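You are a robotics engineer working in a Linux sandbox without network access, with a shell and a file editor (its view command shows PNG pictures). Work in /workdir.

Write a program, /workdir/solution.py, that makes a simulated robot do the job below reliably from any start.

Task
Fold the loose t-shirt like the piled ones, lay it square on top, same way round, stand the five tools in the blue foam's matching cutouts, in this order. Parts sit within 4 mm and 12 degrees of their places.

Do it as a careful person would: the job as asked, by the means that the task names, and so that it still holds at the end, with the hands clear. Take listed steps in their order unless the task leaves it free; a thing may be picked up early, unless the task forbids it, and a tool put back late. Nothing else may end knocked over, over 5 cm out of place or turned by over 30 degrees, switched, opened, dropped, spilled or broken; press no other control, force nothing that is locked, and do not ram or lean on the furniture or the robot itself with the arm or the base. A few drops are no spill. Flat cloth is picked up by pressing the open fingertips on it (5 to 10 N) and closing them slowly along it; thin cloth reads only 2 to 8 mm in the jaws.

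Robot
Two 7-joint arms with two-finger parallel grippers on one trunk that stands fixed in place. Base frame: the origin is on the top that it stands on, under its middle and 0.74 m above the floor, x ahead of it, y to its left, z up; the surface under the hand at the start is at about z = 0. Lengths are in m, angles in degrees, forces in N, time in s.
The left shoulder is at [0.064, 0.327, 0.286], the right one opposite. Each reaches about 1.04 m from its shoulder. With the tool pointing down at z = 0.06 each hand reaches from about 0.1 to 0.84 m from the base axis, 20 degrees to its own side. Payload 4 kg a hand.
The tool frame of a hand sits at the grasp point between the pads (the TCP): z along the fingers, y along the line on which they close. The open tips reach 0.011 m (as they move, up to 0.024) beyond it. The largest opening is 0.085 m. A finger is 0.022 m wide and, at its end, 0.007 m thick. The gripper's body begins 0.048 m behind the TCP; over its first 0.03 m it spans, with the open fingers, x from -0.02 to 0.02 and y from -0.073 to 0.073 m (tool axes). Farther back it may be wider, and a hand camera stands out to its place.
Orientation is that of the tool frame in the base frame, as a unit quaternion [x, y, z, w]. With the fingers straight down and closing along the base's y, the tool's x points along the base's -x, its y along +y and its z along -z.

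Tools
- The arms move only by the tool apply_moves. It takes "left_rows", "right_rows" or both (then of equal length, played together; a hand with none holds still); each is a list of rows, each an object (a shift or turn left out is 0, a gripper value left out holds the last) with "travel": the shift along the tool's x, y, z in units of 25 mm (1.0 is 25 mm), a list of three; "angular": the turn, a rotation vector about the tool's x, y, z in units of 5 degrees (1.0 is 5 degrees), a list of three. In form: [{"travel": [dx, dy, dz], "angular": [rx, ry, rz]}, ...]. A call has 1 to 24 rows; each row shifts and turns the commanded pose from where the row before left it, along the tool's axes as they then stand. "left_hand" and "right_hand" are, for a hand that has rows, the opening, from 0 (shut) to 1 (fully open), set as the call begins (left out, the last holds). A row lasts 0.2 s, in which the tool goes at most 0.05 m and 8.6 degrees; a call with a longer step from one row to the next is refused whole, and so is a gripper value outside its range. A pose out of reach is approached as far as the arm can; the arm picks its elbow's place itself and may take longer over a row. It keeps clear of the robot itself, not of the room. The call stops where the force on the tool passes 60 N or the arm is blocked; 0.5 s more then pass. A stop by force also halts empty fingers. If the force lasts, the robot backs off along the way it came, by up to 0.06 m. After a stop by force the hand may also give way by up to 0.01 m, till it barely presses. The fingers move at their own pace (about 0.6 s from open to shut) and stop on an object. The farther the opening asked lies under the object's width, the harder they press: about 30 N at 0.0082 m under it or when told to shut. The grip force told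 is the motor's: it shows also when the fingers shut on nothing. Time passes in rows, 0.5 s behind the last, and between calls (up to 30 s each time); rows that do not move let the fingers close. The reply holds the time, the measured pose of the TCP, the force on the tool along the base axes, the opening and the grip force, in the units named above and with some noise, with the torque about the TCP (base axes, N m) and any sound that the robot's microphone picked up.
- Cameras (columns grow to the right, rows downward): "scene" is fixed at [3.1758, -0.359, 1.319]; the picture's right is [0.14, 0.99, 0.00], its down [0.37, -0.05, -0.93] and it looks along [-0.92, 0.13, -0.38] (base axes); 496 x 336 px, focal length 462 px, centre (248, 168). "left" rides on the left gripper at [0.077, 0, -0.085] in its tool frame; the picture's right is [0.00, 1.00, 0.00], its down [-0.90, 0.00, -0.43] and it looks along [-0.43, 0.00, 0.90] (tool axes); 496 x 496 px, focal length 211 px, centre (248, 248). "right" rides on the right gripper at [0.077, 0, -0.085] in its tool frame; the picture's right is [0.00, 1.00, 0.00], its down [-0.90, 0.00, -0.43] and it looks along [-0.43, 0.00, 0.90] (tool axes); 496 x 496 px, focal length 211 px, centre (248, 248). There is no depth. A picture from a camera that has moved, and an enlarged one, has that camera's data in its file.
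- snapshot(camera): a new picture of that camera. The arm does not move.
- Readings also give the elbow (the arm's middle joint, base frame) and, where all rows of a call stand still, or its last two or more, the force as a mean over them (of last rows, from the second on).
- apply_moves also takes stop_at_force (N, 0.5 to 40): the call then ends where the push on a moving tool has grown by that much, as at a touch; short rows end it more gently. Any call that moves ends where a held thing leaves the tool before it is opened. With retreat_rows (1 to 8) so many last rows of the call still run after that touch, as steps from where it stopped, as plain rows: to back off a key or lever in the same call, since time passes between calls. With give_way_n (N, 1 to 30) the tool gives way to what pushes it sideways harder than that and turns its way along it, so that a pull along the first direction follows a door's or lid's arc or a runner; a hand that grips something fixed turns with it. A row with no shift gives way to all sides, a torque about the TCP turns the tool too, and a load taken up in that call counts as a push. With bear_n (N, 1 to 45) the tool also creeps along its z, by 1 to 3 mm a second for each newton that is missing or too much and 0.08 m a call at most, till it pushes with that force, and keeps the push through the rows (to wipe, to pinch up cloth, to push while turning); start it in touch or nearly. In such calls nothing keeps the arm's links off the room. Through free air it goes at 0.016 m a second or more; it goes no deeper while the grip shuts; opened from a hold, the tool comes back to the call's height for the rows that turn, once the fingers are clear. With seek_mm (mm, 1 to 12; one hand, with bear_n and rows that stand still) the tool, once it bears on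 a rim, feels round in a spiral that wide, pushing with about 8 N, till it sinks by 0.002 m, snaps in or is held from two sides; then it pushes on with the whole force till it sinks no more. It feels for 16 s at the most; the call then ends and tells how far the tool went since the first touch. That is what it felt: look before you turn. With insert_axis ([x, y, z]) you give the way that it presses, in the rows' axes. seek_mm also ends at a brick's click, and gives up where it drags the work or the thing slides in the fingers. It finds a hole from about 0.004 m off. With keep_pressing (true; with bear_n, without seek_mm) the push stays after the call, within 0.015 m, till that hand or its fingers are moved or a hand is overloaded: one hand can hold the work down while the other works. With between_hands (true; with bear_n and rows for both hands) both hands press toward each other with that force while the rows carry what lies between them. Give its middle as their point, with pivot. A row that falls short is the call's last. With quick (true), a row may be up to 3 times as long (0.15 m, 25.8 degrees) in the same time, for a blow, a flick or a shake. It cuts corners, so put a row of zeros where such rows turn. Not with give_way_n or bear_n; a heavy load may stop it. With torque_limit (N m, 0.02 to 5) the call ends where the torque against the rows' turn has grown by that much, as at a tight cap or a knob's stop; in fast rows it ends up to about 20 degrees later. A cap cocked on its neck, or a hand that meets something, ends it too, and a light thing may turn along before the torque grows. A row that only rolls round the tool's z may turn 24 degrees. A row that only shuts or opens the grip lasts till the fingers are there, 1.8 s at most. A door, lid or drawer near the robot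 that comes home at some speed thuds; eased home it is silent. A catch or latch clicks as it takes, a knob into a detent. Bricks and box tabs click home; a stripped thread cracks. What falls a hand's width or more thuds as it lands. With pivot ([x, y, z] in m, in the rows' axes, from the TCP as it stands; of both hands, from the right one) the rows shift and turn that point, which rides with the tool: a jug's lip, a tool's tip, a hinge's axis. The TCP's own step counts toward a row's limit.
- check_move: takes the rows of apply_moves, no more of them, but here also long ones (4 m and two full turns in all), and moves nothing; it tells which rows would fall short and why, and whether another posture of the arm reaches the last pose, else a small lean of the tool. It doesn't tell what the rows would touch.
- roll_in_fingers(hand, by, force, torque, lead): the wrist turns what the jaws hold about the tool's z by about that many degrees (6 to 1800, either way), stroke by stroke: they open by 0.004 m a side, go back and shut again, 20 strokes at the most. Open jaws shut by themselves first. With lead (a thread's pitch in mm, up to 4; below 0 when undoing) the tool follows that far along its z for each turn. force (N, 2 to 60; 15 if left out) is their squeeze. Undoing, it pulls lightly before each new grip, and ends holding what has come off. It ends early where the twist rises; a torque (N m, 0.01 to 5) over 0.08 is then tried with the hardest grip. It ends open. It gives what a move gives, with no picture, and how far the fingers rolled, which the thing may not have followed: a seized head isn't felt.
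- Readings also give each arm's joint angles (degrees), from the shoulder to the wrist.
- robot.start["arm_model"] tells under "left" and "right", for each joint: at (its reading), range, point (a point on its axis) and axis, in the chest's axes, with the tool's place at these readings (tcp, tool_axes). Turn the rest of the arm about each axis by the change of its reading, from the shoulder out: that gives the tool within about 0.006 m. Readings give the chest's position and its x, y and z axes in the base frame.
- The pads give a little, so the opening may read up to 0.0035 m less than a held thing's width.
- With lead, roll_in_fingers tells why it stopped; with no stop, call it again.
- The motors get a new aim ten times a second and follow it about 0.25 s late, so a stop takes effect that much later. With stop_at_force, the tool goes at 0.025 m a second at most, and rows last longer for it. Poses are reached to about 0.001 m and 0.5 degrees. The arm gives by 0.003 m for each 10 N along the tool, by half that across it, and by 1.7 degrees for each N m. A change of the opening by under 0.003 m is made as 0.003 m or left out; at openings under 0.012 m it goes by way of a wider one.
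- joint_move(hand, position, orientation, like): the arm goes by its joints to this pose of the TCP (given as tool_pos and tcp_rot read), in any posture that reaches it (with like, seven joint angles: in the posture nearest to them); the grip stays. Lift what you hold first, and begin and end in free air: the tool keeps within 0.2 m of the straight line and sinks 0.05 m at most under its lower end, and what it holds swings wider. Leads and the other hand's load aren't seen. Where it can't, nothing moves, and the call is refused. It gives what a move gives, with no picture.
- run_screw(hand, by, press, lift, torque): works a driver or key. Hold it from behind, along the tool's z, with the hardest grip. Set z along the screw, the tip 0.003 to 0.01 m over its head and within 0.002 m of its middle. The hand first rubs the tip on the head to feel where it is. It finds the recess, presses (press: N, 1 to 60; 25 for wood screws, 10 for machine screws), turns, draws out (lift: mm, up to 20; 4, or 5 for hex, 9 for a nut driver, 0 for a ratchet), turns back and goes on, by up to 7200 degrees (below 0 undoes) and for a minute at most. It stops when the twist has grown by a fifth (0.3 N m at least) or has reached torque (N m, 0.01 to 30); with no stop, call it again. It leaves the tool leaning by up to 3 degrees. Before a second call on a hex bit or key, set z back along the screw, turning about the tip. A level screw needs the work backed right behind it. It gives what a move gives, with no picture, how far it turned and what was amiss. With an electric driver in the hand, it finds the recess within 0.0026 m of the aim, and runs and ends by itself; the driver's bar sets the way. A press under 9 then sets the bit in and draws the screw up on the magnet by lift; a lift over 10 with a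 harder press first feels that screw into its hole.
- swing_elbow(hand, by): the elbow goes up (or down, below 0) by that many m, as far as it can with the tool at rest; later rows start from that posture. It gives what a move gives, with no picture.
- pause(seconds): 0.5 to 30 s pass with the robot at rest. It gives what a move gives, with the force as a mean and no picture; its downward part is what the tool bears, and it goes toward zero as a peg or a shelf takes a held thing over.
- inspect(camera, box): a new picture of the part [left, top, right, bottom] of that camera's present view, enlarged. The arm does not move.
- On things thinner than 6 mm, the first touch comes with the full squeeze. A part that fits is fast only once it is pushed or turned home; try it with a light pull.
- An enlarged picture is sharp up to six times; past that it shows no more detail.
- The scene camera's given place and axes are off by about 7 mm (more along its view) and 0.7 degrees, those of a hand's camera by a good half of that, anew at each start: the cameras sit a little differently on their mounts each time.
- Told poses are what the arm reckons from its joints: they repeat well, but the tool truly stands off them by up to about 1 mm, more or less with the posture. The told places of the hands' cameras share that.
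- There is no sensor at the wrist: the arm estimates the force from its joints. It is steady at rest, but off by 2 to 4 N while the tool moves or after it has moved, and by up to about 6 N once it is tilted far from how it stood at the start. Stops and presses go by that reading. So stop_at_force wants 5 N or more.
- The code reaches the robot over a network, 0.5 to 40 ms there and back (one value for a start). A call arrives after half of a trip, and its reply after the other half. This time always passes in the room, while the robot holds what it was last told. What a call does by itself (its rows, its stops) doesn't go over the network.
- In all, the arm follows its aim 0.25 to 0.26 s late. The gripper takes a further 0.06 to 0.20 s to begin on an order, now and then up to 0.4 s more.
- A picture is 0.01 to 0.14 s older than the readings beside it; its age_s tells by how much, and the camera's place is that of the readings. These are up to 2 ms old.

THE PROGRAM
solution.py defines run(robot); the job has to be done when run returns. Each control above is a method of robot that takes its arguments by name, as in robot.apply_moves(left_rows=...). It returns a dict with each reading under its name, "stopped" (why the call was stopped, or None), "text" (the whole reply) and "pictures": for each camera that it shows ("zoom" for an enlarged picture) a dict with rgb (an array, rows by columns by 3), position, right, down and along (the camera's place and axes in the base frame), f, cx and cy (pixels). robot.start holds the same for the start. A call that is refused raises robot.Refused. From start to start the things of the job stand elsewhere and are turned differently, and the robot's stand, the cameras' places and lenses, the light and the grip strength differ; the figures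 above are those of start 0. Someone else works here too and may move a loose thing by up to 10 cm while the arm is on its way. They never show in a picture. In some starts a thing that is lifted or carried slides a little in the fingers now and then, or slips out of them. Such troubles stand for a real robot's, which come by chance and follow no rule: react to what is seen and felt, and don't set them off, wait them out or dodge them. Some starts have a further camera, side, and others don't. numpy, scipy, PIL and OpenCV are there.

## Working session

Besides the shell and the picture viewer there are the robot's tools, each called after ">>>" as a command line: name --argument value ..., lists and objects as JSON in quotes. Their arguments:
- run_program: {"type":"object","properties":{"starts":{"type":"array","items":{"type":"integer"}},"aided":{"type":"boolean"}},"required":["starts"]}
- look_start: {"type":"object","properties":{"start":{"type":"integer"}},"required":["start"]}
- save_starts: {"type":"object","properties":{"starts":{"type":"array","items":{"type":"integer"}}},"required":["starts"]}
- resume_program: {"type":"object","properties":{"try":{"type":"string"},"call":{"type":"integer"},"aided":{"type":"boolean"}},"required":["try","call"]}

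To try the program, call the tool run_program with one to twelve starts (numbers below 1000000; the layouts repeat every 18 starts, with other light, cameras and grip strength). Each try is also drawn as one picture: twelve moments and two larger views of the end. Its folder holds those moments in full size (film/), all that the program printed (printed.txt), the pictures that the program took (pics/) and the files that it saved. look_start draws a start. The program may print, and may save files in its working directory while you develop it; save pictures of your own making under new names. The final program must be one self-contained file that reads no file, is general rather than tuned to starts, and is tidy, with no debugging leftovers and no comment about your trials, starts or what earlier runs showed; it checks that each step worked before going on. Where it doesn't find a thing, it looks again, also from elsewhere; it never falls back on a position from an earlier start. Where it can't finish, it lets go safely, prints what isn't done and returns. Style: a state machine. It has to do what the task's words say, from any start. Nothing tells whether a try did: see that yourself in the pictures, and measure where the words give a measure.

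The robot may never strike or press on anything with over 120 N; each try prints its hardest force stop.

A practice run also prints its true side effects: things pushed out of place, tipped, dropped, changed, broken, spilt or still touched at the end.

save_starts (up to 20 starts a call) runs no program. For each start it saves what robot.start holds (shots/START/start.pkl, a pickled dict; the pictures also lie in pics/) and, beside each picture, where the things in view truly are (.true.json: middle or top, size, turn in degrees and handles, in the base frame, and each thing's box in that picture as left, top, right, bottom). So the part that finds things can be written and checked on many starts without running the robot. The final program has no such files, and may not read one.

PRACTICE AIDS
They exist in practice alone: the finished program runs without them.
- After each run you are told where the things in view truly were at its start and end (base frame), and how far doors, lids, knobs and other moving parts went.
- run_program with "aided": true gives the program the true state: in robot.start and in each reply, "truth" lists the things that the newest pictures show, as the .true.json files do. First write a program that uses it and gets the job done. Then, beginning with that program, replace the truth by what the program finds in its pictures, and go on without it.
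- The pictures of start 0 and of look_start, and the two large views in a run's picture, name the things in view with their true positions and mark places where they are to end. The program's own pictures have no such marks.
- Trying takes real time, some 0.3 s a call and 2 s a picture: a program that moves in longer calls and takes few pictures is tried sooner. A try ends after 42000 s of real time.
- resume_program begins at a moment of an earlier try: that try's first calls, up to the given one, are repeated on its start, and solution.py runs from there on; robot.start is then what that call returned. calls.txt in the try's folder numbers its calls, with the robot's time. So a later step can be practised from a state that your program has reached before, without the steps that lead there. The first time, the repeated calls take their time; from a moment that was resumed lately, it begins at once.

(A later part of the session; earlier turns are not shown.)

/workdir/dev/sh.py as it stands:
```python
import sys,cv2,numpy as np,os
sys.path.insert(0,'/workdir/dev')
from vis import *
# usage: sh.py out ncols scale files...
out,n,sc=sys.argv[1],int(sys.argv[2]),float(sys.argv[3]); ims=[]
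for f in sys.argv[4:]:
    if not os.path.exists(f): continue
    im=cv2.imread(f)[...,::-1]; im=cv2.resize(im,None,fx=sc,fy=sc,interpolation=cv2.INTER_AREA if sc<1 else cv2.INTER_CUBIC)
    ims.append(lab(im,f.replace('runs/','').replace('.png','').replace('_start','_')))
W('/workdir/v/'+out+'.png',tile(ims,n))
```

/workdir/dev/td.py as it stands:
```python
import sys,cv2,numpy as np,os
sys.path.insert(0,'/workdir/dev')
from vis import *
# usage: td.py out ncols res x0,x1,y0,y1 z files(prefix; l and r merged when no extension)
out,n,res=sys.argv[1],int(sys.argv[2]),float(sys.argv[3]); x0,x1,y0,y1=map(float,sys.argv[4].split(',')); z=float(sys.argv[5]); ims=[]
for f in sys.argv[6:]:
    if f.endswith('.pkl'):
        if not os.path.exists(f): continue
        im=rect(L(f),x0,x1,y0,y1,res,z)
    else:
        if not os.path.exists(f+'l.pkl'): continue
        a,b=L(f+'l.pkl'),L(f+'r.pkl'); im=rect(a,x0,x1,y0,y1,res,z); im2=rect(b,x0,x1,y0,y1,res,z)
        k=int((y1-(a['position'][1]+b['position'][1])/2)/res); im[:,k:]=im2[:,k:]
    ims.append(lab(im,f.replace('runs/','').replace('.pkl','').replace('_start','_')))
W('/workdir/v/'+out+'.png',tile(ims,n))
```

View /workdir/v/a.png

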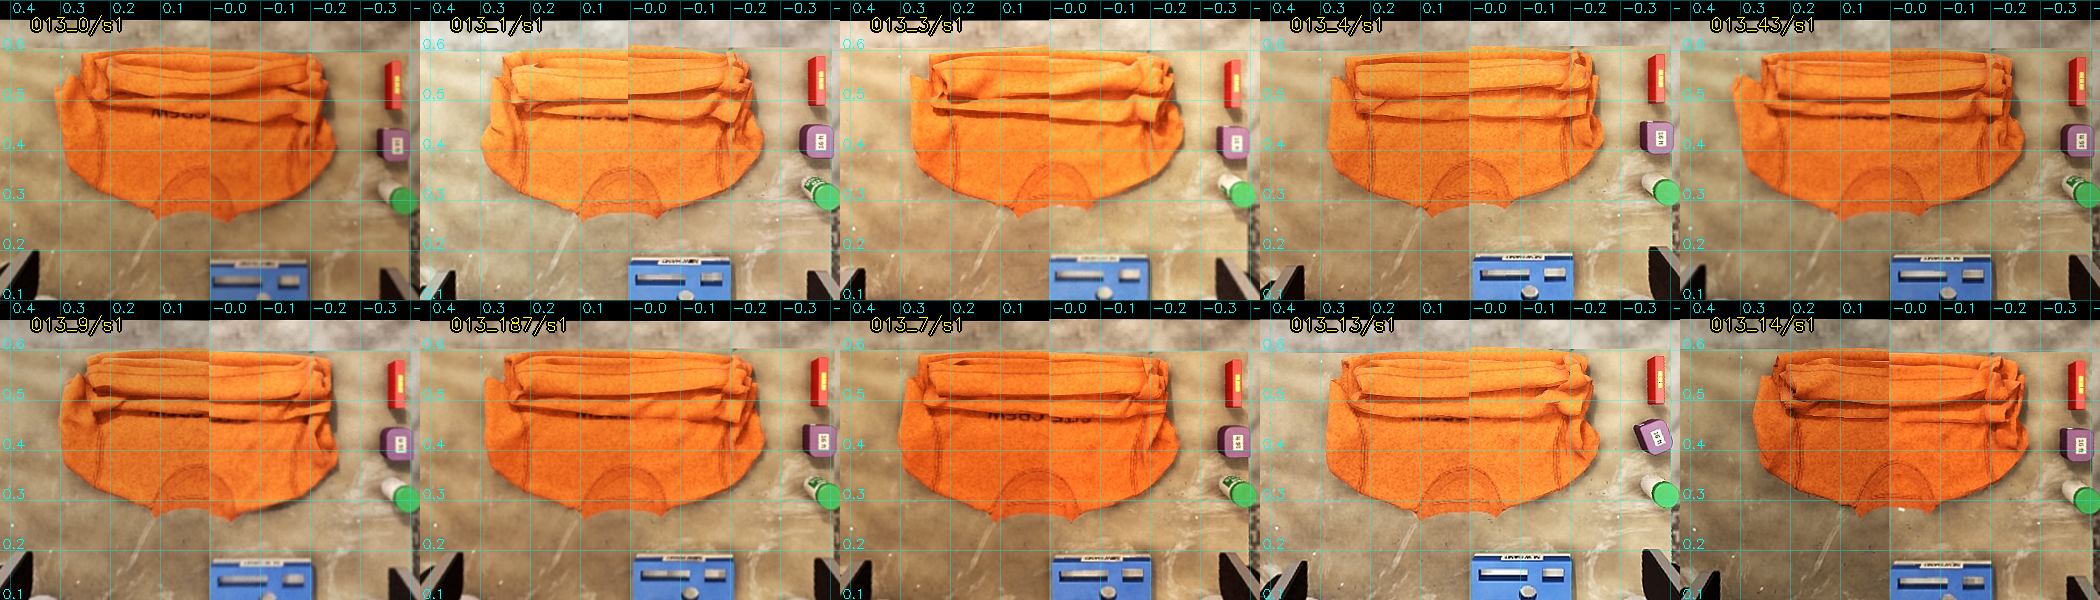

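```bash
cd /workdir; python3 dev/td.py a 3 0.0013 0.15,0.65,-0.36,0.36 0.0 runs/013_start7/m2 runs/013_start13/m2 runs/013_start14/m2 runs/013_start7/s2 runs/013_start13/s2 runs/013_start14/s2; for s in 7 13 14; do echo == $s;  grep -v SHIRT runs/013_start$s/log.txt | sed -n '/hang2/,$p' | sed -E 's/ q\[[^]]*\]//g; s/real=[0-9]+//' | cut -c1-190 | grep -vE "shut|pushed|bear"; done; ls runs/013_start14
```

```text
== 7
[71] hang2 t=151.2  | l [0.234 0.117 0.631] g3.6 F[-0.5 -1.   0. ] gf28.9 | r [ 0.231 -0.15   0.633] g3.3 F[-0.8  2.5  1.3] gf28.9
[73] mid t=155.6  | l [0.451 0.118 0.151] g3.3 F[-2.1 -1.2 -0.1] gf29.0 | r [ 0.451 -0.147  0.15 ] g3.3 F[-0.5  1.2  0.3] gf29.1
hem 0.2720000000000001 0.2750000000000001
[85] s2 t=180.4  | l [0.4   0.145 0.3  ] g85.1 F[-0.9 -0.6  1.6] gf0.0 | r [ 0.4   -0.175  0.3  ] g85.1 F[-1.9 -0.4  0.4] gf0.1
span 0.24700000000000005 0.5760000000000003
pa0 [([0.185, 0.75, 0.029], 80.0), ([0.183, 0.758, 0.009], 77.0)]
plan [ 0.185   0.75   -0.1745] [[0.0, 0.068, -0.083, -3.385, 0.397]]
expected [ 0.4238  0.4717 -1.5189]
pa1 [([0.457, 0.468, 0.029], 16.0), ([0.46, 0.479, 0.009], 14.0)]
plan [ 0.457   0.468  -1.2915] [[2.0, 0.006, 3.371, -2.79, 0.059], [0.0, 0.041, -0.11, -1.259, 0.056]]
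expected [ 0.4359  0.522  -1.4552]
pa2 [([0.429, 0.524, 0.029], 9.0), ([0.426, 0.533, 0.009], 7.0)]
plan [ 0.429   0.524  -1.4137] [[0.0, 0.048, -0.092, -1.978, 0.052]]
expected [ 0.4318  0.4719 -1.5172]
pa3 [([0.438, 0.471, 0.029], 5.0), ([0.439, 0.481, 0.009], 4.0)]
drape [0.4396 0.4531 0.    ] 0.2721456331169222 -85.0
[112] lift3 t=255.1  | l [0.288 0.307 0.586] g5.9 F[-1.1  0.4  0.8] gf19.0 | r [0.313 0.036 0.583] g5.0 F[-1.8  1.9 -0.2] gf28.2
[113] hang3 t=257.6  | l [0.299 0.577 0.59 ] g5.9 F[ 0.1 -0.2  0.3] gf19.2 | r [0.324 0.306 0.59 ] g5.0 F[-0.5  0.9  1.1] gf29.1
[115] draped t=262.6  | l [0.315 0.577 0.054] g5.9 F[0.8 0.9 2.2] gf19.4 | r [0.34  0.309 0.056] g5.0 F[-0.6  0.   2.3] gf28.6
pb0 [([0.438, 0.471, 0.029], 5.0), ([0.439, 0.481, 0.009], 4.0)]
plan [ 0.438   0.471  -1.4835] [[2.0, -0.039, 3.097, 3.05, 0.409]]
expected [ 0.1838  0.7568 -0.2364]
pb1 [([0.177, 0.749, 0.029], 76.0), ([0.171, 0.755, 0.009], 74.0)]
== 13
[76] hang2 t=174.9  | l [0.231 0.169 0.634] g2.9 F[ 0.1 -1.2 -1.1] gf42.0 | r [ 0.231 -0.2    0.636] g3.8 F[ 1.2  0.8 -0.7] gf13.8
[78] mid t=180.2  | l [0.45 0.17 0.15] g2.9 F[-0.2 -0.8  1.2] gf41.8 | r [ 0.45  -0.198  0.149] g3.8 F[1.8 1.8 0.6] gf13.8
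hem 0.3000000000000001 0.2830000000000001
[90] s2 t=205.3  | l [0.401 0.145 0.3  ] g85.1 F[-2.1  0.4  0.2] gf0.1 | r [ 0.4   -0.175  0.3  ] g85.1 F[ 0.9  0.6 -1.4] gf0.1
span 0.25500000000000006 0.5870000000000004
pa0 [([0.195, 0.729, 0.029], 101.0), ([0.19, 0.729, 0.009], 98.0)]
plan [0.195 0.729 0.192] [[3.0, 0.118, 4.741, -6.774, 0.052], [0.0, 0.063, -0.009, -4.095, 0.331]]
expected [ 0.1972  0.6845 -0.1587]
pa1 [([0.199, 0.678, 0.029], 84.0), ([0.195, 0.691, 0.009], 81.0)]
plan [ 0.199   0.678  -0.1047] [[0.0, 0.068, -0.02, -4.254, 0.331]]
expected [ 0.4235  0.4715 -1.5134]
pa2 [([0.46, 0.467, 0.029], 18.0), ([0.466, 0.477, 0.009], 17.0)]
plan [ 0.46    0.467  -1.2566] [[2.0, 0.03, 3.379, -4.464, 0.059], [0.0, 0.026, -0.117, -0.169, 0.054]]
expected [ 0.4411  0.522  -1.5217]
pa3 [([0.432, 0.526, 0.029], 7.0), ([0.429, 0.534, 0.009], 6.0)]
plan [ 0.432   0.526  -1.4486] [[0.0, 0.039, -0.093, -1.384, 0.054]]
expected [ 0.4331  0.4726 -1.5227]
pa4 [([0.43, 0.471, 0.029], 3.0), ([0.433, 0.481, 0.009], 2.0)]
drape [0.4309 0.4541 0.    ] 0.2742173214818737 -87.0
[119] lift3 t=287.1  | l [0.295 0.306 0.587] g6.7 F[ 0.4 -1.3 -0.5] gf13.8 | r [0.308 0.036 0.583] g6.4 F[ 1.  -0.4 -1.1] gf20.3
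[120] hang3 t=289.5  | l [0.294 0.583 0.589] g6.7 F[-1.6 -1.9  0.6] gf13.7 | r [0.308 0.31  0.591] g6.4 F[ 1.   1.3 -1.8] gf20.6
[122] draped t=294.3  | l [0.308 0.587 0.055] g6.7 F[ 0.2 -0.9  2.3] gf14.0 | r [0.325 0.311 0.056] g6.4 F[2.1 0.3 2.1] gf20.9
pb0 [([0.43, 0.471, 0.029], 3.0), ([0.433, 0.481, 0.009], 2.0)]
plan [ 0.43    0.471  -1.5184] [[2.0, -0.03, 2.939, 4.112, 0.399]]
expected [0.1902 0.7273 0.1221]
pb1 [([0.202, 0.711, 0.029], 95.0), ([0.235, 0.717, 0.009], 80.0)]
plan [0.202  0.711  0.0873] [[1.0, -0.073, 1.653, 2.787, 0.02]]
expected [0.1982 0.7294 0.1429]
pb2 [([0.184, 0.744, 0.029], 98.0), ([0.217, 0.756, 0.009], 83.0)]
plan [0.184  0.744  0.1396] [[3.0, 0.013, -1.552, 0.32, 0.015]]
expected [0.1864 0.7291 0.1444]
pb3 [([0.194, 0.719, 0.029], 98.0), ([0.227, 0.731, 0.009], 83.0)]
== 14
[73] hang2 t=161.1  | l [0.229 0.178 0.63 ] g2.9 F[ 0.2 -0.8 -1.4] gf39.8 | r [ 0.23  -0.213  0.63 ] g3.2 F[-0.3  0.8 -1.9] gf17.8
[75] mid t=166.3  | l [0.451 0.182 0.15 ] g2.9 F[ 1.  -0.8 -1.6] gf39.8 | r [ 0.452 -0.215  0.151] g3.2 F[0.3 0.1 0.1] gf17.8
hem 0.2830000000000001 0.2780000000000001
[87] s2 t=192.3  | l [0.4   0.145 0.301] g84.7 F[-0.3 -2.2 -1.2] gf0.2 | r [ 0.401 -0.175  0.3  ] g85.1 F[-0.4 -0.4 -1. ] gf0.0
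span 0.24800000000000005 0.5940000000000003
pa0 [([0.275, 0.765, 0.029], 101.0), ([0.271, 0.765, 0.009], 98.0)]
plan [0.275 0.765 0.192] [[3.0, 0.093, 4.703, -4.791, 0.118], [0.0, 0.07, -0.02, -4.419, 0.257]]
expected [ 0.2644  0.6602 -0.3734]
pa1 [([0.269, 0.653, 0.029], 72.0), ([0.269, 0.652, 0.009], 70.0)]
plan [ 0.269   0.653  -0.3142] [[0.0, 0.079, -0.038, -4.759, 0.254]]
expected [ 0.4247  0.4717 -1.5227]
pa2 [([0.473, 0.465, 0.029], 19.0), ([0.481, 0.476, 0.009], 18.0)]
plan [ 0.473   0.465  -1.2392] [[2.0, -0.019, 3.318, -0.626, 0.107], [0.0, 0.06, -0.13, -2.241, 0.092]]
expected [ 0.4253  0.5609 -1.3064]
pa3 [([0.426, 0.564, 0.029], 16.0), ([0.432, 0.573, 0.009], 15.0)]
plan [ 0.426   0.564  -1.2915] [[0.0, 0.068, -0.152, -2.482, 0.093]]
expected [ 0.4317  0.4716 -1.5232]
pa4 [([0.447, 0.468, 0.029], 8.0), ([0.444, 0.478, 0.009], 7.0)]
plan [ 0.447   0.468  -1.4312] [[3.0, 0.089, -1.599, -4.318, 0.02]]
expected [ 0.4285  0.4668 -1.5186]
drape [0.4291 0.4569 0.    ] 0.28821259128721877 -87.0079407615058
[122] lift3 t=287.4  | l [0.294 0.314 0.584] g6.1 F[ 0.3 -0.5 -2. ] gf15.7 | r [0.307 0.027 0.583] g5.1 F[ 0.6 -0.1 -0.7] gf39.1
[123] hang3 t=289.9  | l [0.292 0.594 0.59 ] g6.1 F[-1.3 -2.1 -2.1] gf14.5 | r [0.307 0.307 0.589] g5.1 F[ 0.9  0.8 -0.2] gf39.3
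[125] draped t=294.8  | l [0.305 0.595 0.054] g6.1 F[ 0.4 -1.7 -1.1] gf15.9 | r [0.322 0.309 0.057] g5.1 F[2.  0.8 1.2] gf39.7
pb0 [([0.426, 0.466, 0.029], 4.0), ([0.428, 0.477, 0.009], 3.0)]
plan [ 0.426  0.466 -1.501] [[2.0, -0.068, 3.043, 5.555, 0.237], [1.0, -0.066, 1.645, 2.351, 0.143]]
expected [ 0.2778  0.6278 -0.1827]
pb1 [([0.272, 0.617, 0.029], 77.0), ([0.263, 0.624, 0.009], 76.0)]
plan [ 0.272   0.617  -0.2269] [[1.0, -0.062, 1.613, 2.389, 0.155]]
expected [0.2717 0.7636 0.1429]
pb2 [([0.27, 0.761, 0.029], 99.0), ([0.26, 0.753, 0.009], 98.0)]
calls.txt
d2.pkl
d2.png
d3.pkl
d3.png
film
film.png
h1.pkl
h1.png
h2.pkl
h2.png
h3.pkl
h3.png
il.json
il.pkl
il.png
ir.json
ir.pkl
ir.png
log.txt
m2l.json
m2l.pkl
m2l.png
m2r.json
m2r.pkl
m2r.png
p3l.json
p3l.pkl
p3l.png
p3r.json
p3r.pkl
p3r.png
pa0.json
pa0.pkl
pa0.png
pa1.json
pa1.pkl
pa1.png
pa2.json
pa2.pkl
pa2.png
pa3.json
pa3.pkl
pa3.png
pa4.json
pa4.pkl
pa4.png
pb0.json
pb0.pkl
pb0.png
pb1.json
pb1.pkl
pb1.png
pb2.json
pb2.pkl
pb2.png
pics
printed.txt
s0l.json
s0l.pkl
s0l.png
s0r.json
s0r.pkl
s0r.png
s1l.json
s1l.pkl
s1l.png
s1r.json
s1r.pkl
s1r.png
s2l.json
s2l.pkl
s2l.png
s2r.json
s2r.pkl
s2r.png
solution.py
w1.pkl
w1.png
w2.pkl
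w2.png
w3.pkl
w3.png
w4.pkl
w4.png
```

View /workdir/v/a.png

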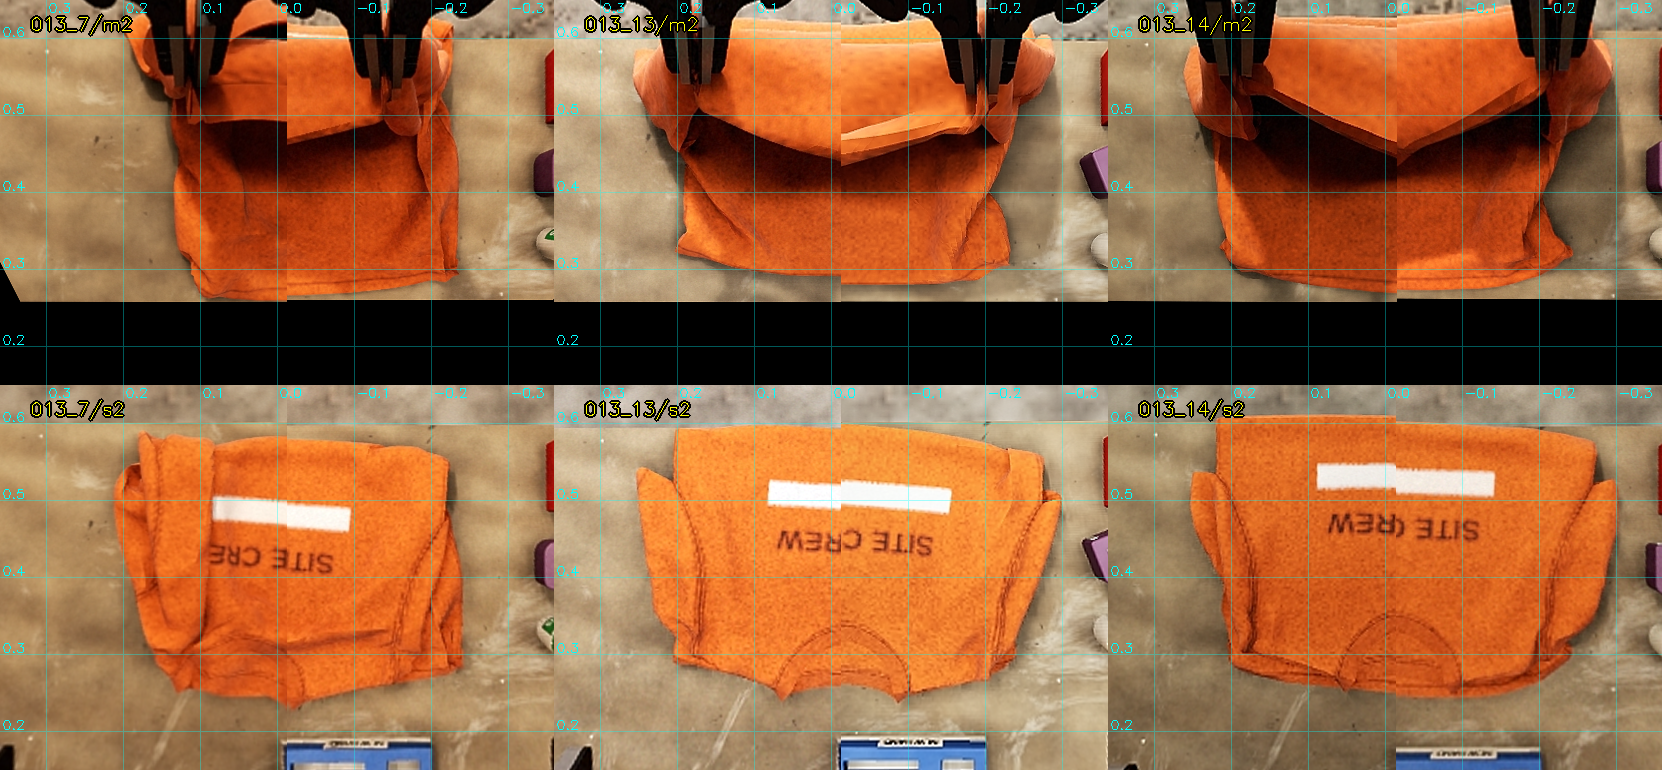

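```bash
cd /workdir; python3 dev/td.py a 3 0.001 0.15,0.68,0.2,0.75 0.055 runs/013_start7/pb0.pkl runs/013_start13/pb0.pkl runs/013_start14/pb0.pkl; python3 dev/td.py b 3 0.001 -0.05,0.5,0.48,1.0 0.055 runs/013_start7/pb1.pkl runs/013_start13/pb3.pkl runs/013_start14/pb2.pkl; python3 dev/sh.py c 3 1.2 runs/013_start{7,13,14}/h3.png runs/013_start{7,13,14}/d3.png runs/013_start{7,13,14}/w4.png
```

```text
(no output)
```

View /workdir/v/a.png

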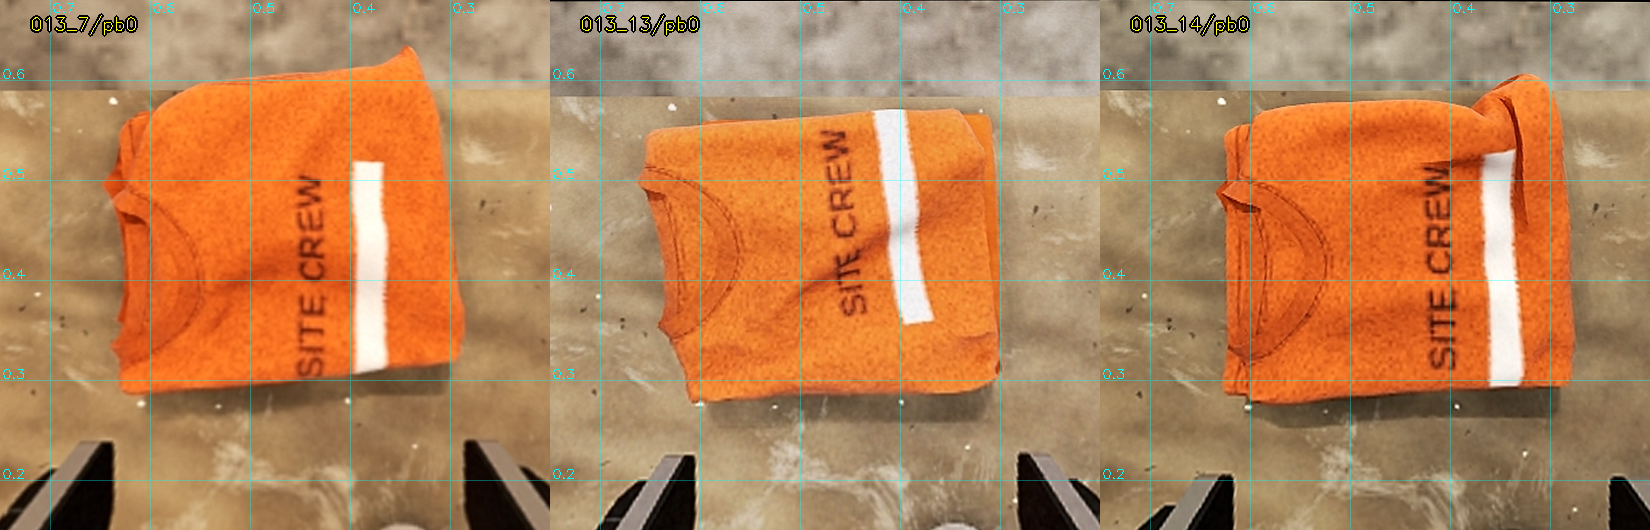

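View /workdir/v/b.png

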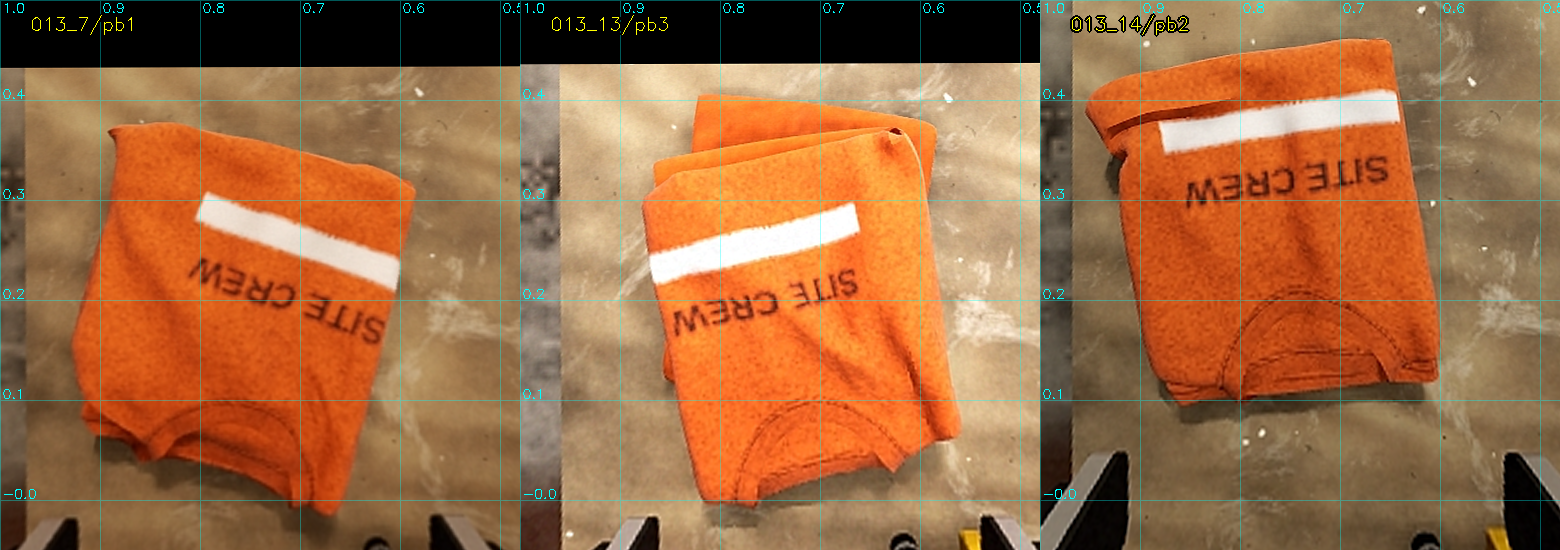

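View /workdir/v/c.png

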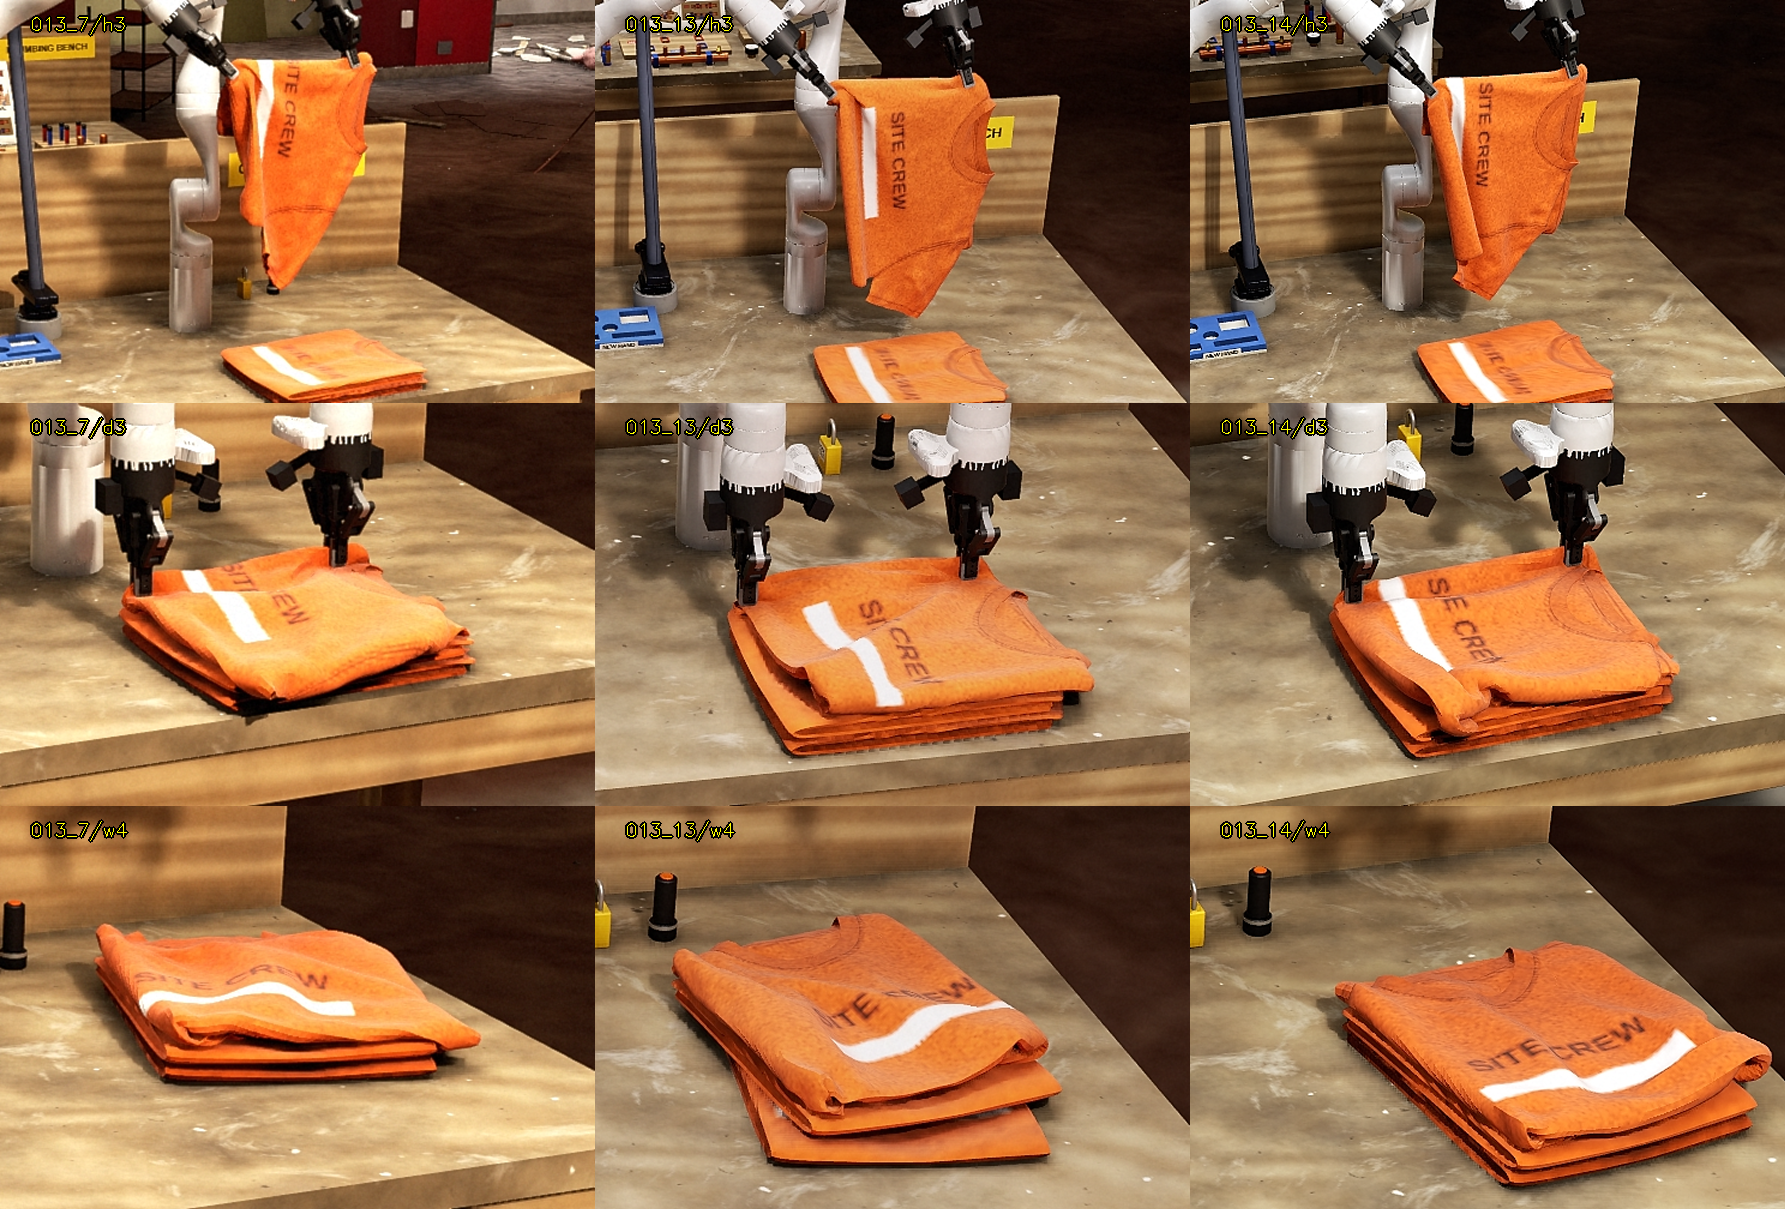

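```bash
cd /workdir; for s in 13 14 7; do echo == $s;  sed -n '/ s2 t=/,/lift3/p' runs/013_start$s/log.txt | grep -E "bear|shut|SHIRT" | sed -E 's/ q\[[^]]*\]//g' | cut -c1-330 | uniq | tail -7; grep -E "prepared| s1 | s2 |draped|pushed" runs/013_start$s/log.txt | cut -c1-40; done; python3 dev/sh.py c 3 1.2 runs/013_start{7,13,14}/p3l.png runs/013_start{7,13,14}/p3r.png
```

```text
== 13
SHIRT {'centre': [0.429, -0.026, 0.009], 'corners': [[0.279, -0.222, 0.002], [0.551, -0.275, 0.006], [0.594, 0.2, 0.019], [0.293, 0.206, 0.004]], 'top_z': 0.035, 'own_corners': [[0.314, -0.233, 0.002], [0.295, 0.195, 0.002], [0.432, 0.177, 0.015], [0.433, -0.21, 0.005]], 'lies_open': 0.46, 'neck': [0.26, -0.014, 0.002]}
[115] bear t=276.6 real=2920 | l [ 0.297 -0.131 -0.001] g60.8 F[-3.   1.8  8.6] gf1.4 | r [ 0.569 -0.131 -0.001] g60.8 F[-0.7  0.6  9.6] gf1.2
[116] shut t=282.1 real=3106 | l [ 0.3   -0.132  0.004] g7.0 F[ 1.6  0.5 10.6] gf15.2 | r [ 0.571 -0.13   0.005] g7.0 F[1.6 0.8 9.7] gf23.9
[46] prepared t=89.6 real=303 | l [0.249
[62] s1 t=121.3 real=1224 | l [0.401 0.1
[90] s2 t=205.3 real=2661 | l [0.401 0.1
[97] pushed t=228.9 real=2703 | l [0.34 
[102] pushed t=245.1 real=2735 | l [0.47
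[106] pushed t=254.7 real=2800 | l [0.42
[110] pushed t=264.4 real=2848 | l [0.46
[122] draped t=294.3 real=3505 | l [0.30
[131] pushed t=318.7 real=3821 | l [0.39
[135] pushed t=327.4 real=3908 | l [0.29
[139] pushed t=337.2 real=3981 | l [0.17
== 14
SHIRT {'centre': [0.442, -0.021, 0.008], 'corners': [[0.298, -0.232, 0.002], [0.577, -0.269, 0.007], [0.598, 0.219, 0.019], [0.288, 0.195, 0.002]], 'top_z': 0.037, 'own_corners': [[0.309, -0.241, 0.002], [0.315, 0.209, 0.002], [0.434, 0.173, 0.005], [0.422, -0.216, 0.008]], 'lies_open': 0.48, 'neck': [0.282, -0.016, 0.007]}
[115] bear t=271.0 real=2672 | l [ 0.292 -0.135 -0.002] g60.8 F[-0.2  0.8 10.2] gf2.9 | r [ 0.577 -0.133 -0.001] g60.8 F[-1.1 -1.2  8.6] gf1.6
[116] shut first t=273.3 real=2721 | l [ 0.293 -0.135  0.003] g12.0 F[ 2.   1.2 10.6] gf5.9 | r [ 0.579 -0.132  0.004] g13.7 F[-0.5  0.3 10.1] gf4.9
[117] shut t=278.8 real=2869 | l [ 0.293 -0.136  0.003] g6.5 F[ 1.   1.4 10.5] gf17.1 | r [ 0.579 -0.132  0.004] g6.8 F[-0.5  0.5  9.7] gf14.4
[118] shut open t=281.1 real=2929 | l [ 0.293 -0.136  0.003] g6.5 F[ 0.9  1.4 10.7] gf17.1 | r [ 0.578 -0.133  0.007] g12.3 F[-0.3 -0.5  1.1] gf0.5
[119] shut again t=282.4 real=2960 | l [ 0.293 -0.136  0.003] g6.5 F[ 1.   1.4 10.6] gf17.3 | r [ 0.578 -0.133  0.006] g5.1 F[-1.2 -0.5  2. ] gf39.4
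[46] prepared t=86.5 real=279 | l [0.249
[63] s1 t=117.5 real=1225 | l [0.401 0.1
[87] s2 t=192.3 real=2412 | l [0.4   0.1
[94] pushed t=216.4 real=2478 | l [0.414
[100] pushed t=232.3 real=2523 | l [0.49
[104] pushed t=242.5 real=2585 | l [0.49
[108] pushed t=254.1 real=2610 | l [0.49
[112] pushed t=263.5 real=2628 | l [0.60
[125] draped t=294.8 real=3319 | l [0.30
[134] pushed t=318.5 real=3589 | l [0.49
[138] pushed t=329.4 real=3738 | l [0.35
== 7
SHIRT {'centre': [0.429, -0.009, 0.014], 'corners': [[0.252, 0.126, 0.002], [0.288, -0.24, 0.014], [0.552, -0.219, 0.018], [0.581, 0.173, 0.014]], 'top_z': 0.055, 'own_corners': [[0.304, -0.242, 0.002], [0.302, 0.064, 0.004], [0.534, 0.191, 0.01], [0.412, -0.174, 0.005]], 'lies_open': 0.38, 'neck': [0.259, 0.049, 0.009]}
[106] bear t=241.6 real=2412 | l [ 0.29  -0.069 -0.001] g60.7 F[-1.7  2.4  8.4] gf1.9 | r [ 0.559 -0.067 -0.001] g60.7 F[-2.3 -0.7  9.3] gf1.5
[107] shut t=247.1 real=2592 | l [ 0.291 -0.071  0.005] g6.3 F[-1.4  0.1  9.9] gf21.5 | r [ 0.56  -0.067  0.004] g6.9 F[-1.3 -1.  11.3] gf5.9
[108] shut open t=249.0 real=2645 | l [ 0.291 -0.071  0.005] g6.3 F[-1.3  0.3 10. ] gf20.8 | r [ 0.56  -0.067  0.006] g12.5 F[-1.4  0.1  2.1] gf0.0
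[109] shut again t=250.3 real=2680 | l [ 0.291 -0.071  0.005] g6.3 F[-1.4  0.3 10. ] gf21.3 | r [ 0.56  -0.067  0.006] g5.3 F[-1.6  0.2  1.5] gf28.6
[46] prepared t=86.1 real=283 | l [0.25 
[62] s1 t=117.4 real=1189 | l [0.398 0.1
[85] s2 t=180.4 real=2176 | l [0.4   0.1
[93] pushed t=209.9 real=2248 | l [0.48 
[97] pushed t=219.5 real=2276 | l [0.454
[101] pushed t=229.3 real=2308 | l [0.46
[115] draped t=262.6 real=2941 | l [0.31
[125] pushed t=288.0 real=3200 | l [0.39
```

View /workdir/v/c.png

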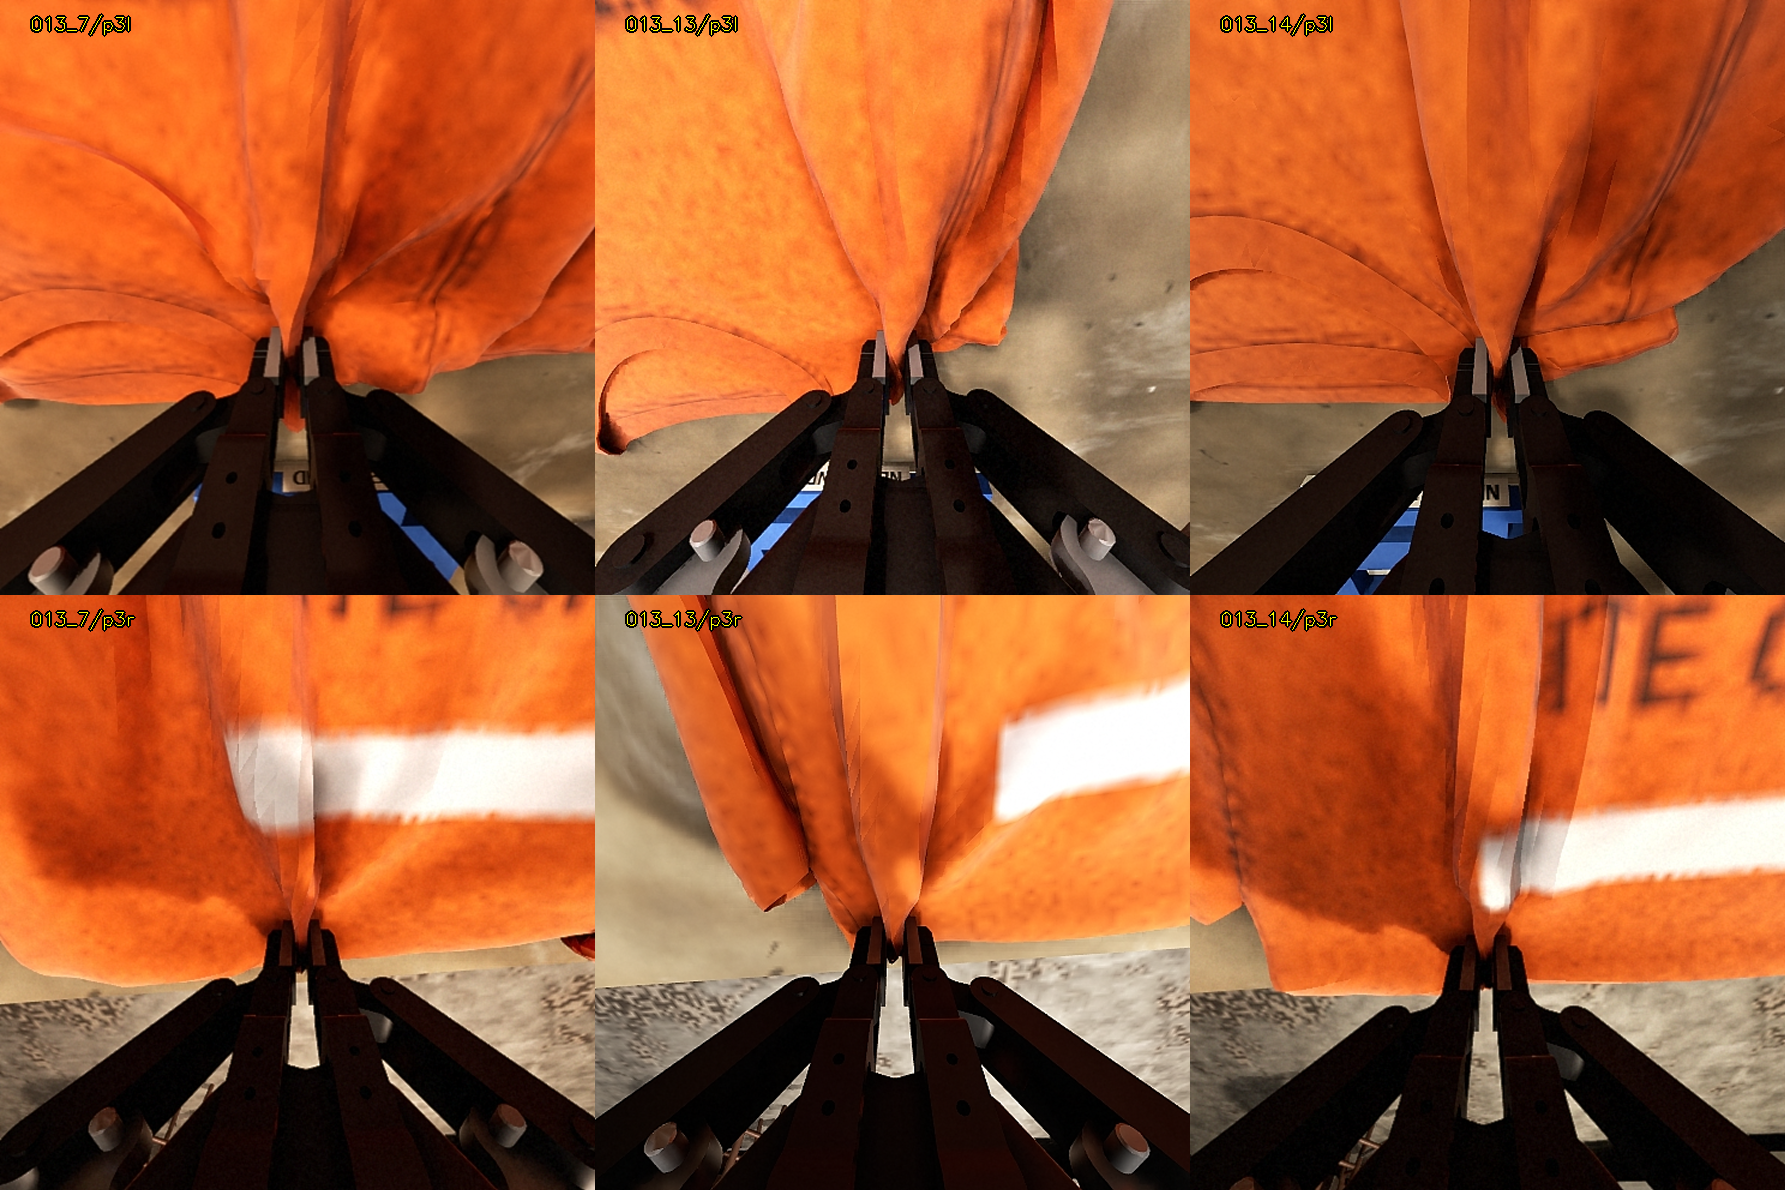

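```bash
cd /workdir; cat dev/vis.py; cat dev/e5.py; python3 dev/sh.py c 4 1.0 runs/011_start0/calr{0,1,2,3}.png runs/011_start7/call{0,1,2,3}.png
```

```text
import pickle,numpy as np,cv2
def L(f): return pickle.load(open(f,'rb'))
def proj(p,X):
    d=np.asarray(X,float)-p['position']; z=d@p['along']
    return np.stack([p['cx']+p['f']*(d@p['right'])/z,p['cy']+p['f']*(d@p['down'])/z],-1),z
def rect(p,x0=-.3,x1=.8,y0=-.5,y1=1.1,res=.001,z=0,grid=True):
    # image: up = +x, left = +y
    xs=np.arange(x1,x0,-res); ys=np.arange(y1,y0,-res)
    X=np.stack(np.broadcast_arrays(xs[:,None],ys[None,:],z),-1)
    uv,d=proj(p,X); uv=(uv-.5).astype(np.float32); uv[d<=0]=-10
    im=cv2.remap(np.asarray(p['rgb']),uv[...,0],uv[...,1],cv2.INTER_CUBIC)
    if grid:
        ov=im.copy()
        for x in np.arange(np.ceil(x0*10)/10,x1+1e-6,.1):
            r=int(round((x1-x)/res)); cv2.line(ov,(0,r),(im.shape[1],r),(0,255,255),1); cv2.putText(im,f'{x:.1f}',(2,r-2),0,.45,(0,255,255),1);cv2.putText(ov,f'{x:.1f}',(2,r-2),0,.45,(0,255,255),1)
        for y in np.arange(np.ceil(y0*10)/10,y1+1e-6,.1):
            c=int(round((y1-y)/res)); cv2.line(ov,(c,0),(c,im.shape[0]),(0,255,255),1); cv2.putText(im,f'{y:.1f}',(c+2,12),0,.45,(0,255,255),1);cv2.putText(ov,f'{y:.1f}',(c+2,12),0,.45,(0,255,255),1)
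        im=cv2.addWeighted(im,.65,ov,.35,0)
    return im
def W(f,im): cv2.imwrite(f,np.ascontiguousarray(im[...,::-1]))
def tile(ims,n):
    h=max(i.shape[0] for i in ims); w=max(i.shape[1] for i in ims)
    ims=[np.pad(i,((0,h-i.shape[0]),(0,w-i.shape[1]),(0,0))) for i in ims]
    while len(ims)%n: ims.append(np.zeros_like(ims[0]))
    return np.vstack([np.hstack(ims[i:i+n]) for i in range(0,len(ims),n)])
def lab(im,t):
    im=np.ascontiguousarray(im).copy(); cv2.putText(im,t,(30,30),0,.6,(0,0,0),4); cv2.putText(im,t,(30,30),0,.6,(255,255,0),1); return im
import json
HS=('left','right')
CUT={'pocket level':(.045,.035,90),'pocket tape':(-.032,.045,90),'earplug jar':(-.034,-.0547,None),'penlight':(.009,-.012,None),'lockout padlock':(.045,-.0595,90)}
ZT={'pocket level':.021,'pocket tape':.021,'earplug jar':.03,'penlight':.036,'lockout padlock':.026}
def shot(b,h,name,box=None):
    p=b.zoom(h,box,name) if box is not None else b.snap(h,name); json.dump({'truth':b.truth,'pos':b.pos(h).tolist(),'rot':b.rot(h).tolist(),'gap':b.gap(h)},open(name+'.json','w')); return p
def up(b,h,z): run_way(b,[{h:(A(*tipof(b,h)[:2],z),None)}],step=.048)
def slabs(b,tag):
    b.snap('left'); S=sorted(things(b,'folded crew t-shirt'),key=lambda t:-t['centre'][2]); log(tag,[(t['centre'],t['yaw']) for t in S]); return S
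def push(b,edge,s,d,two,tag,tilt=0):
    S=slabs(b,'before '+tag)[-1]; C=A(*S['centre'][:2],0); a=S['yaw']%180-90+edge; n=U(a); half=.186 if edge%180==0 else .143
    p=C-n*(half+.025)+U(a+90)*s; c=near_roll('left',p,a)
    run_way(b,[{'left':(p+A(0,0,.12),c)},{'left':(p+A(0,0,-.007 if two else .005),c)}],step=.048,hands={'left':1 if two else 0})
    for k in range(3):
        run_way(b,[{'left':(tipof(b,'left')+n*(d+.014)/3,c)}],step=.015); log('  tip',tipof(b,'left'),b.force('left')); slabs(b,'  step')
    run_way(b,[{'left':(tipof(b,'left')-n*.015,c)},{'left':(tipof(b,'left')-n*.015+A(0,0,.14),c)}],step=.048)
def run(robot):
    b=Bot(robot); T={t['name']:t for t in robot.start['truth']}; key=KEYS[tuple(np.round(robot.start['left_tool_pos'],3))]
    jm(b,'left',*tool('left',A(.42,.55,.33),0)); jm(b,'right',*tool('right',A(.42,-.15,.33),0))
    for h in HS: shot(b,h,'sv'+h[0]); T.update({t['name']:t for t in b.truth})
    run_way(b,[{'left':(A(.3,.72,.38),0)}],step=.048); shot(b,'left','pile')
    run_way(b,[{'left':(A(.45,.3,.3),0)}],step=.048); shot(b,'left','shirt')
    F=A(.31,-.105,0); HOME={'left':(A(.42,.55,.25),0),'right':(A(.36,-.4,.25),0)}
    for h,names in (('right',['pocket level','pocket tape','earplug jar']),('left',['penlight','lockout padlock'])):
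        a=az(h,F)
        for k,(da,z,off) in enumerate(((-90,.14,.04),(0,.2,.0),(90,.14,.04),(0,.12,.07))):
            run_way(b,[{h:(F-U(a+da)*off+A(0,0,z),a+da)}],step=.048); shot(b,h,f'cal{h[0]}{k}')
        for nm in names:
            tag=nm.split()[-1]
            for k in range(3):
                t=T[nm]; p=A(*t['centre'][:2],0); cc=lambda t,p: near_roll(h,p,t['yaw'] if CUT[nm][2] else 0)
                run_way(b,[{h:(p+A(0,0,.14),cc(t,p))}],step=.048,hands={h:1}); q=shot(b,h,f'{tag}{k}_above'); t=T[nm]=(things(b,nm) or [t])[0]
                if t['tilt']>30: log(nm,'fallen',t); break
                u=proj(q,t['centre']); 
                if 70<u[0]<420 and 70<u[1]<420: shot(b,h,f'{tag}{k}_zoom',[u[0]-70,u[1]-70,u[0]+70,u[1]+70])
                p=A(*t['centre'][:2],0); w=t['size'][1]; c=cc(t,p); zt=ZT[nm]
                run_way(b,[{h:(p+A(0,0,.12),c)},{h:(p+A(0,0,zt),c)}],step=.048,hands={h:min(1,(w+.025)/.085)}); shot(b,h,f'{tag}{k}_open'); b.grip(**{h:0}); brief(b,tag+' shut'); shot(b,h,f'{tag}{k}_shut'); log(things(b,nm))
                ok=b.gap(h)>w-.014
                if ok:
                    d=F+A(*CUT[nm][:2],0); c2=near_roll(h,d,CUT[nm][2] or 0)
                    for z in (.01,.03,.06,.1):
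                        r=run_way(b,[{h:(p+A(0,0,zt+z),c)}],step=.03); brief(b,f'lift {z}')
                        if b.gap(h)<w-.014: ok=False; break
                if ok:
                    r=run_way(b,[{h:(d+A(0,0,zt+.1),c2)}],step=.04); brief(b,'carried'); ok=b.gap(h)>w-.014
                if ok:
                    run_way(b,[{h:(d+A(0,0,zt+.028),c2)}],step=.03); shot(b,h,f'{tag}{k}_over'); log(things(b,nm))
                    b.go(**{h:(b.pos(h)-A(0,0,.032),None)},step=.004,stop_at_force=6); brief(b,'down'); log('floor',tipof(b,h)[2]-zt); shot(b,h,f'{tag}{k}_in'); log(things(b,nm),things(b,'tool foam'))
                b.grip(**{h:min(1,(w+.012)/.085)}); up(b,h,.15); shot(b,h,f'{tag}{k}_done'); T[nm]=(things(b,nm) or [t])[0]; log('after',T[nm])
                if ok: break
        run_way(b,[{h:(F+A(0,0,.16),a)}],step=.048,hands={h:1}); shot(b,h,'full'+h[0]); run_way(b,[{h:HOME[h]}],step=.048)
    push(b,0,-.11,.06,False,'rear single -.11'); push(b,0,.08,.06,True,'rear two +.08'); push(b,90,-.15,.04,False,'side single'); push(b,180,0,.09,True,'far two')
```

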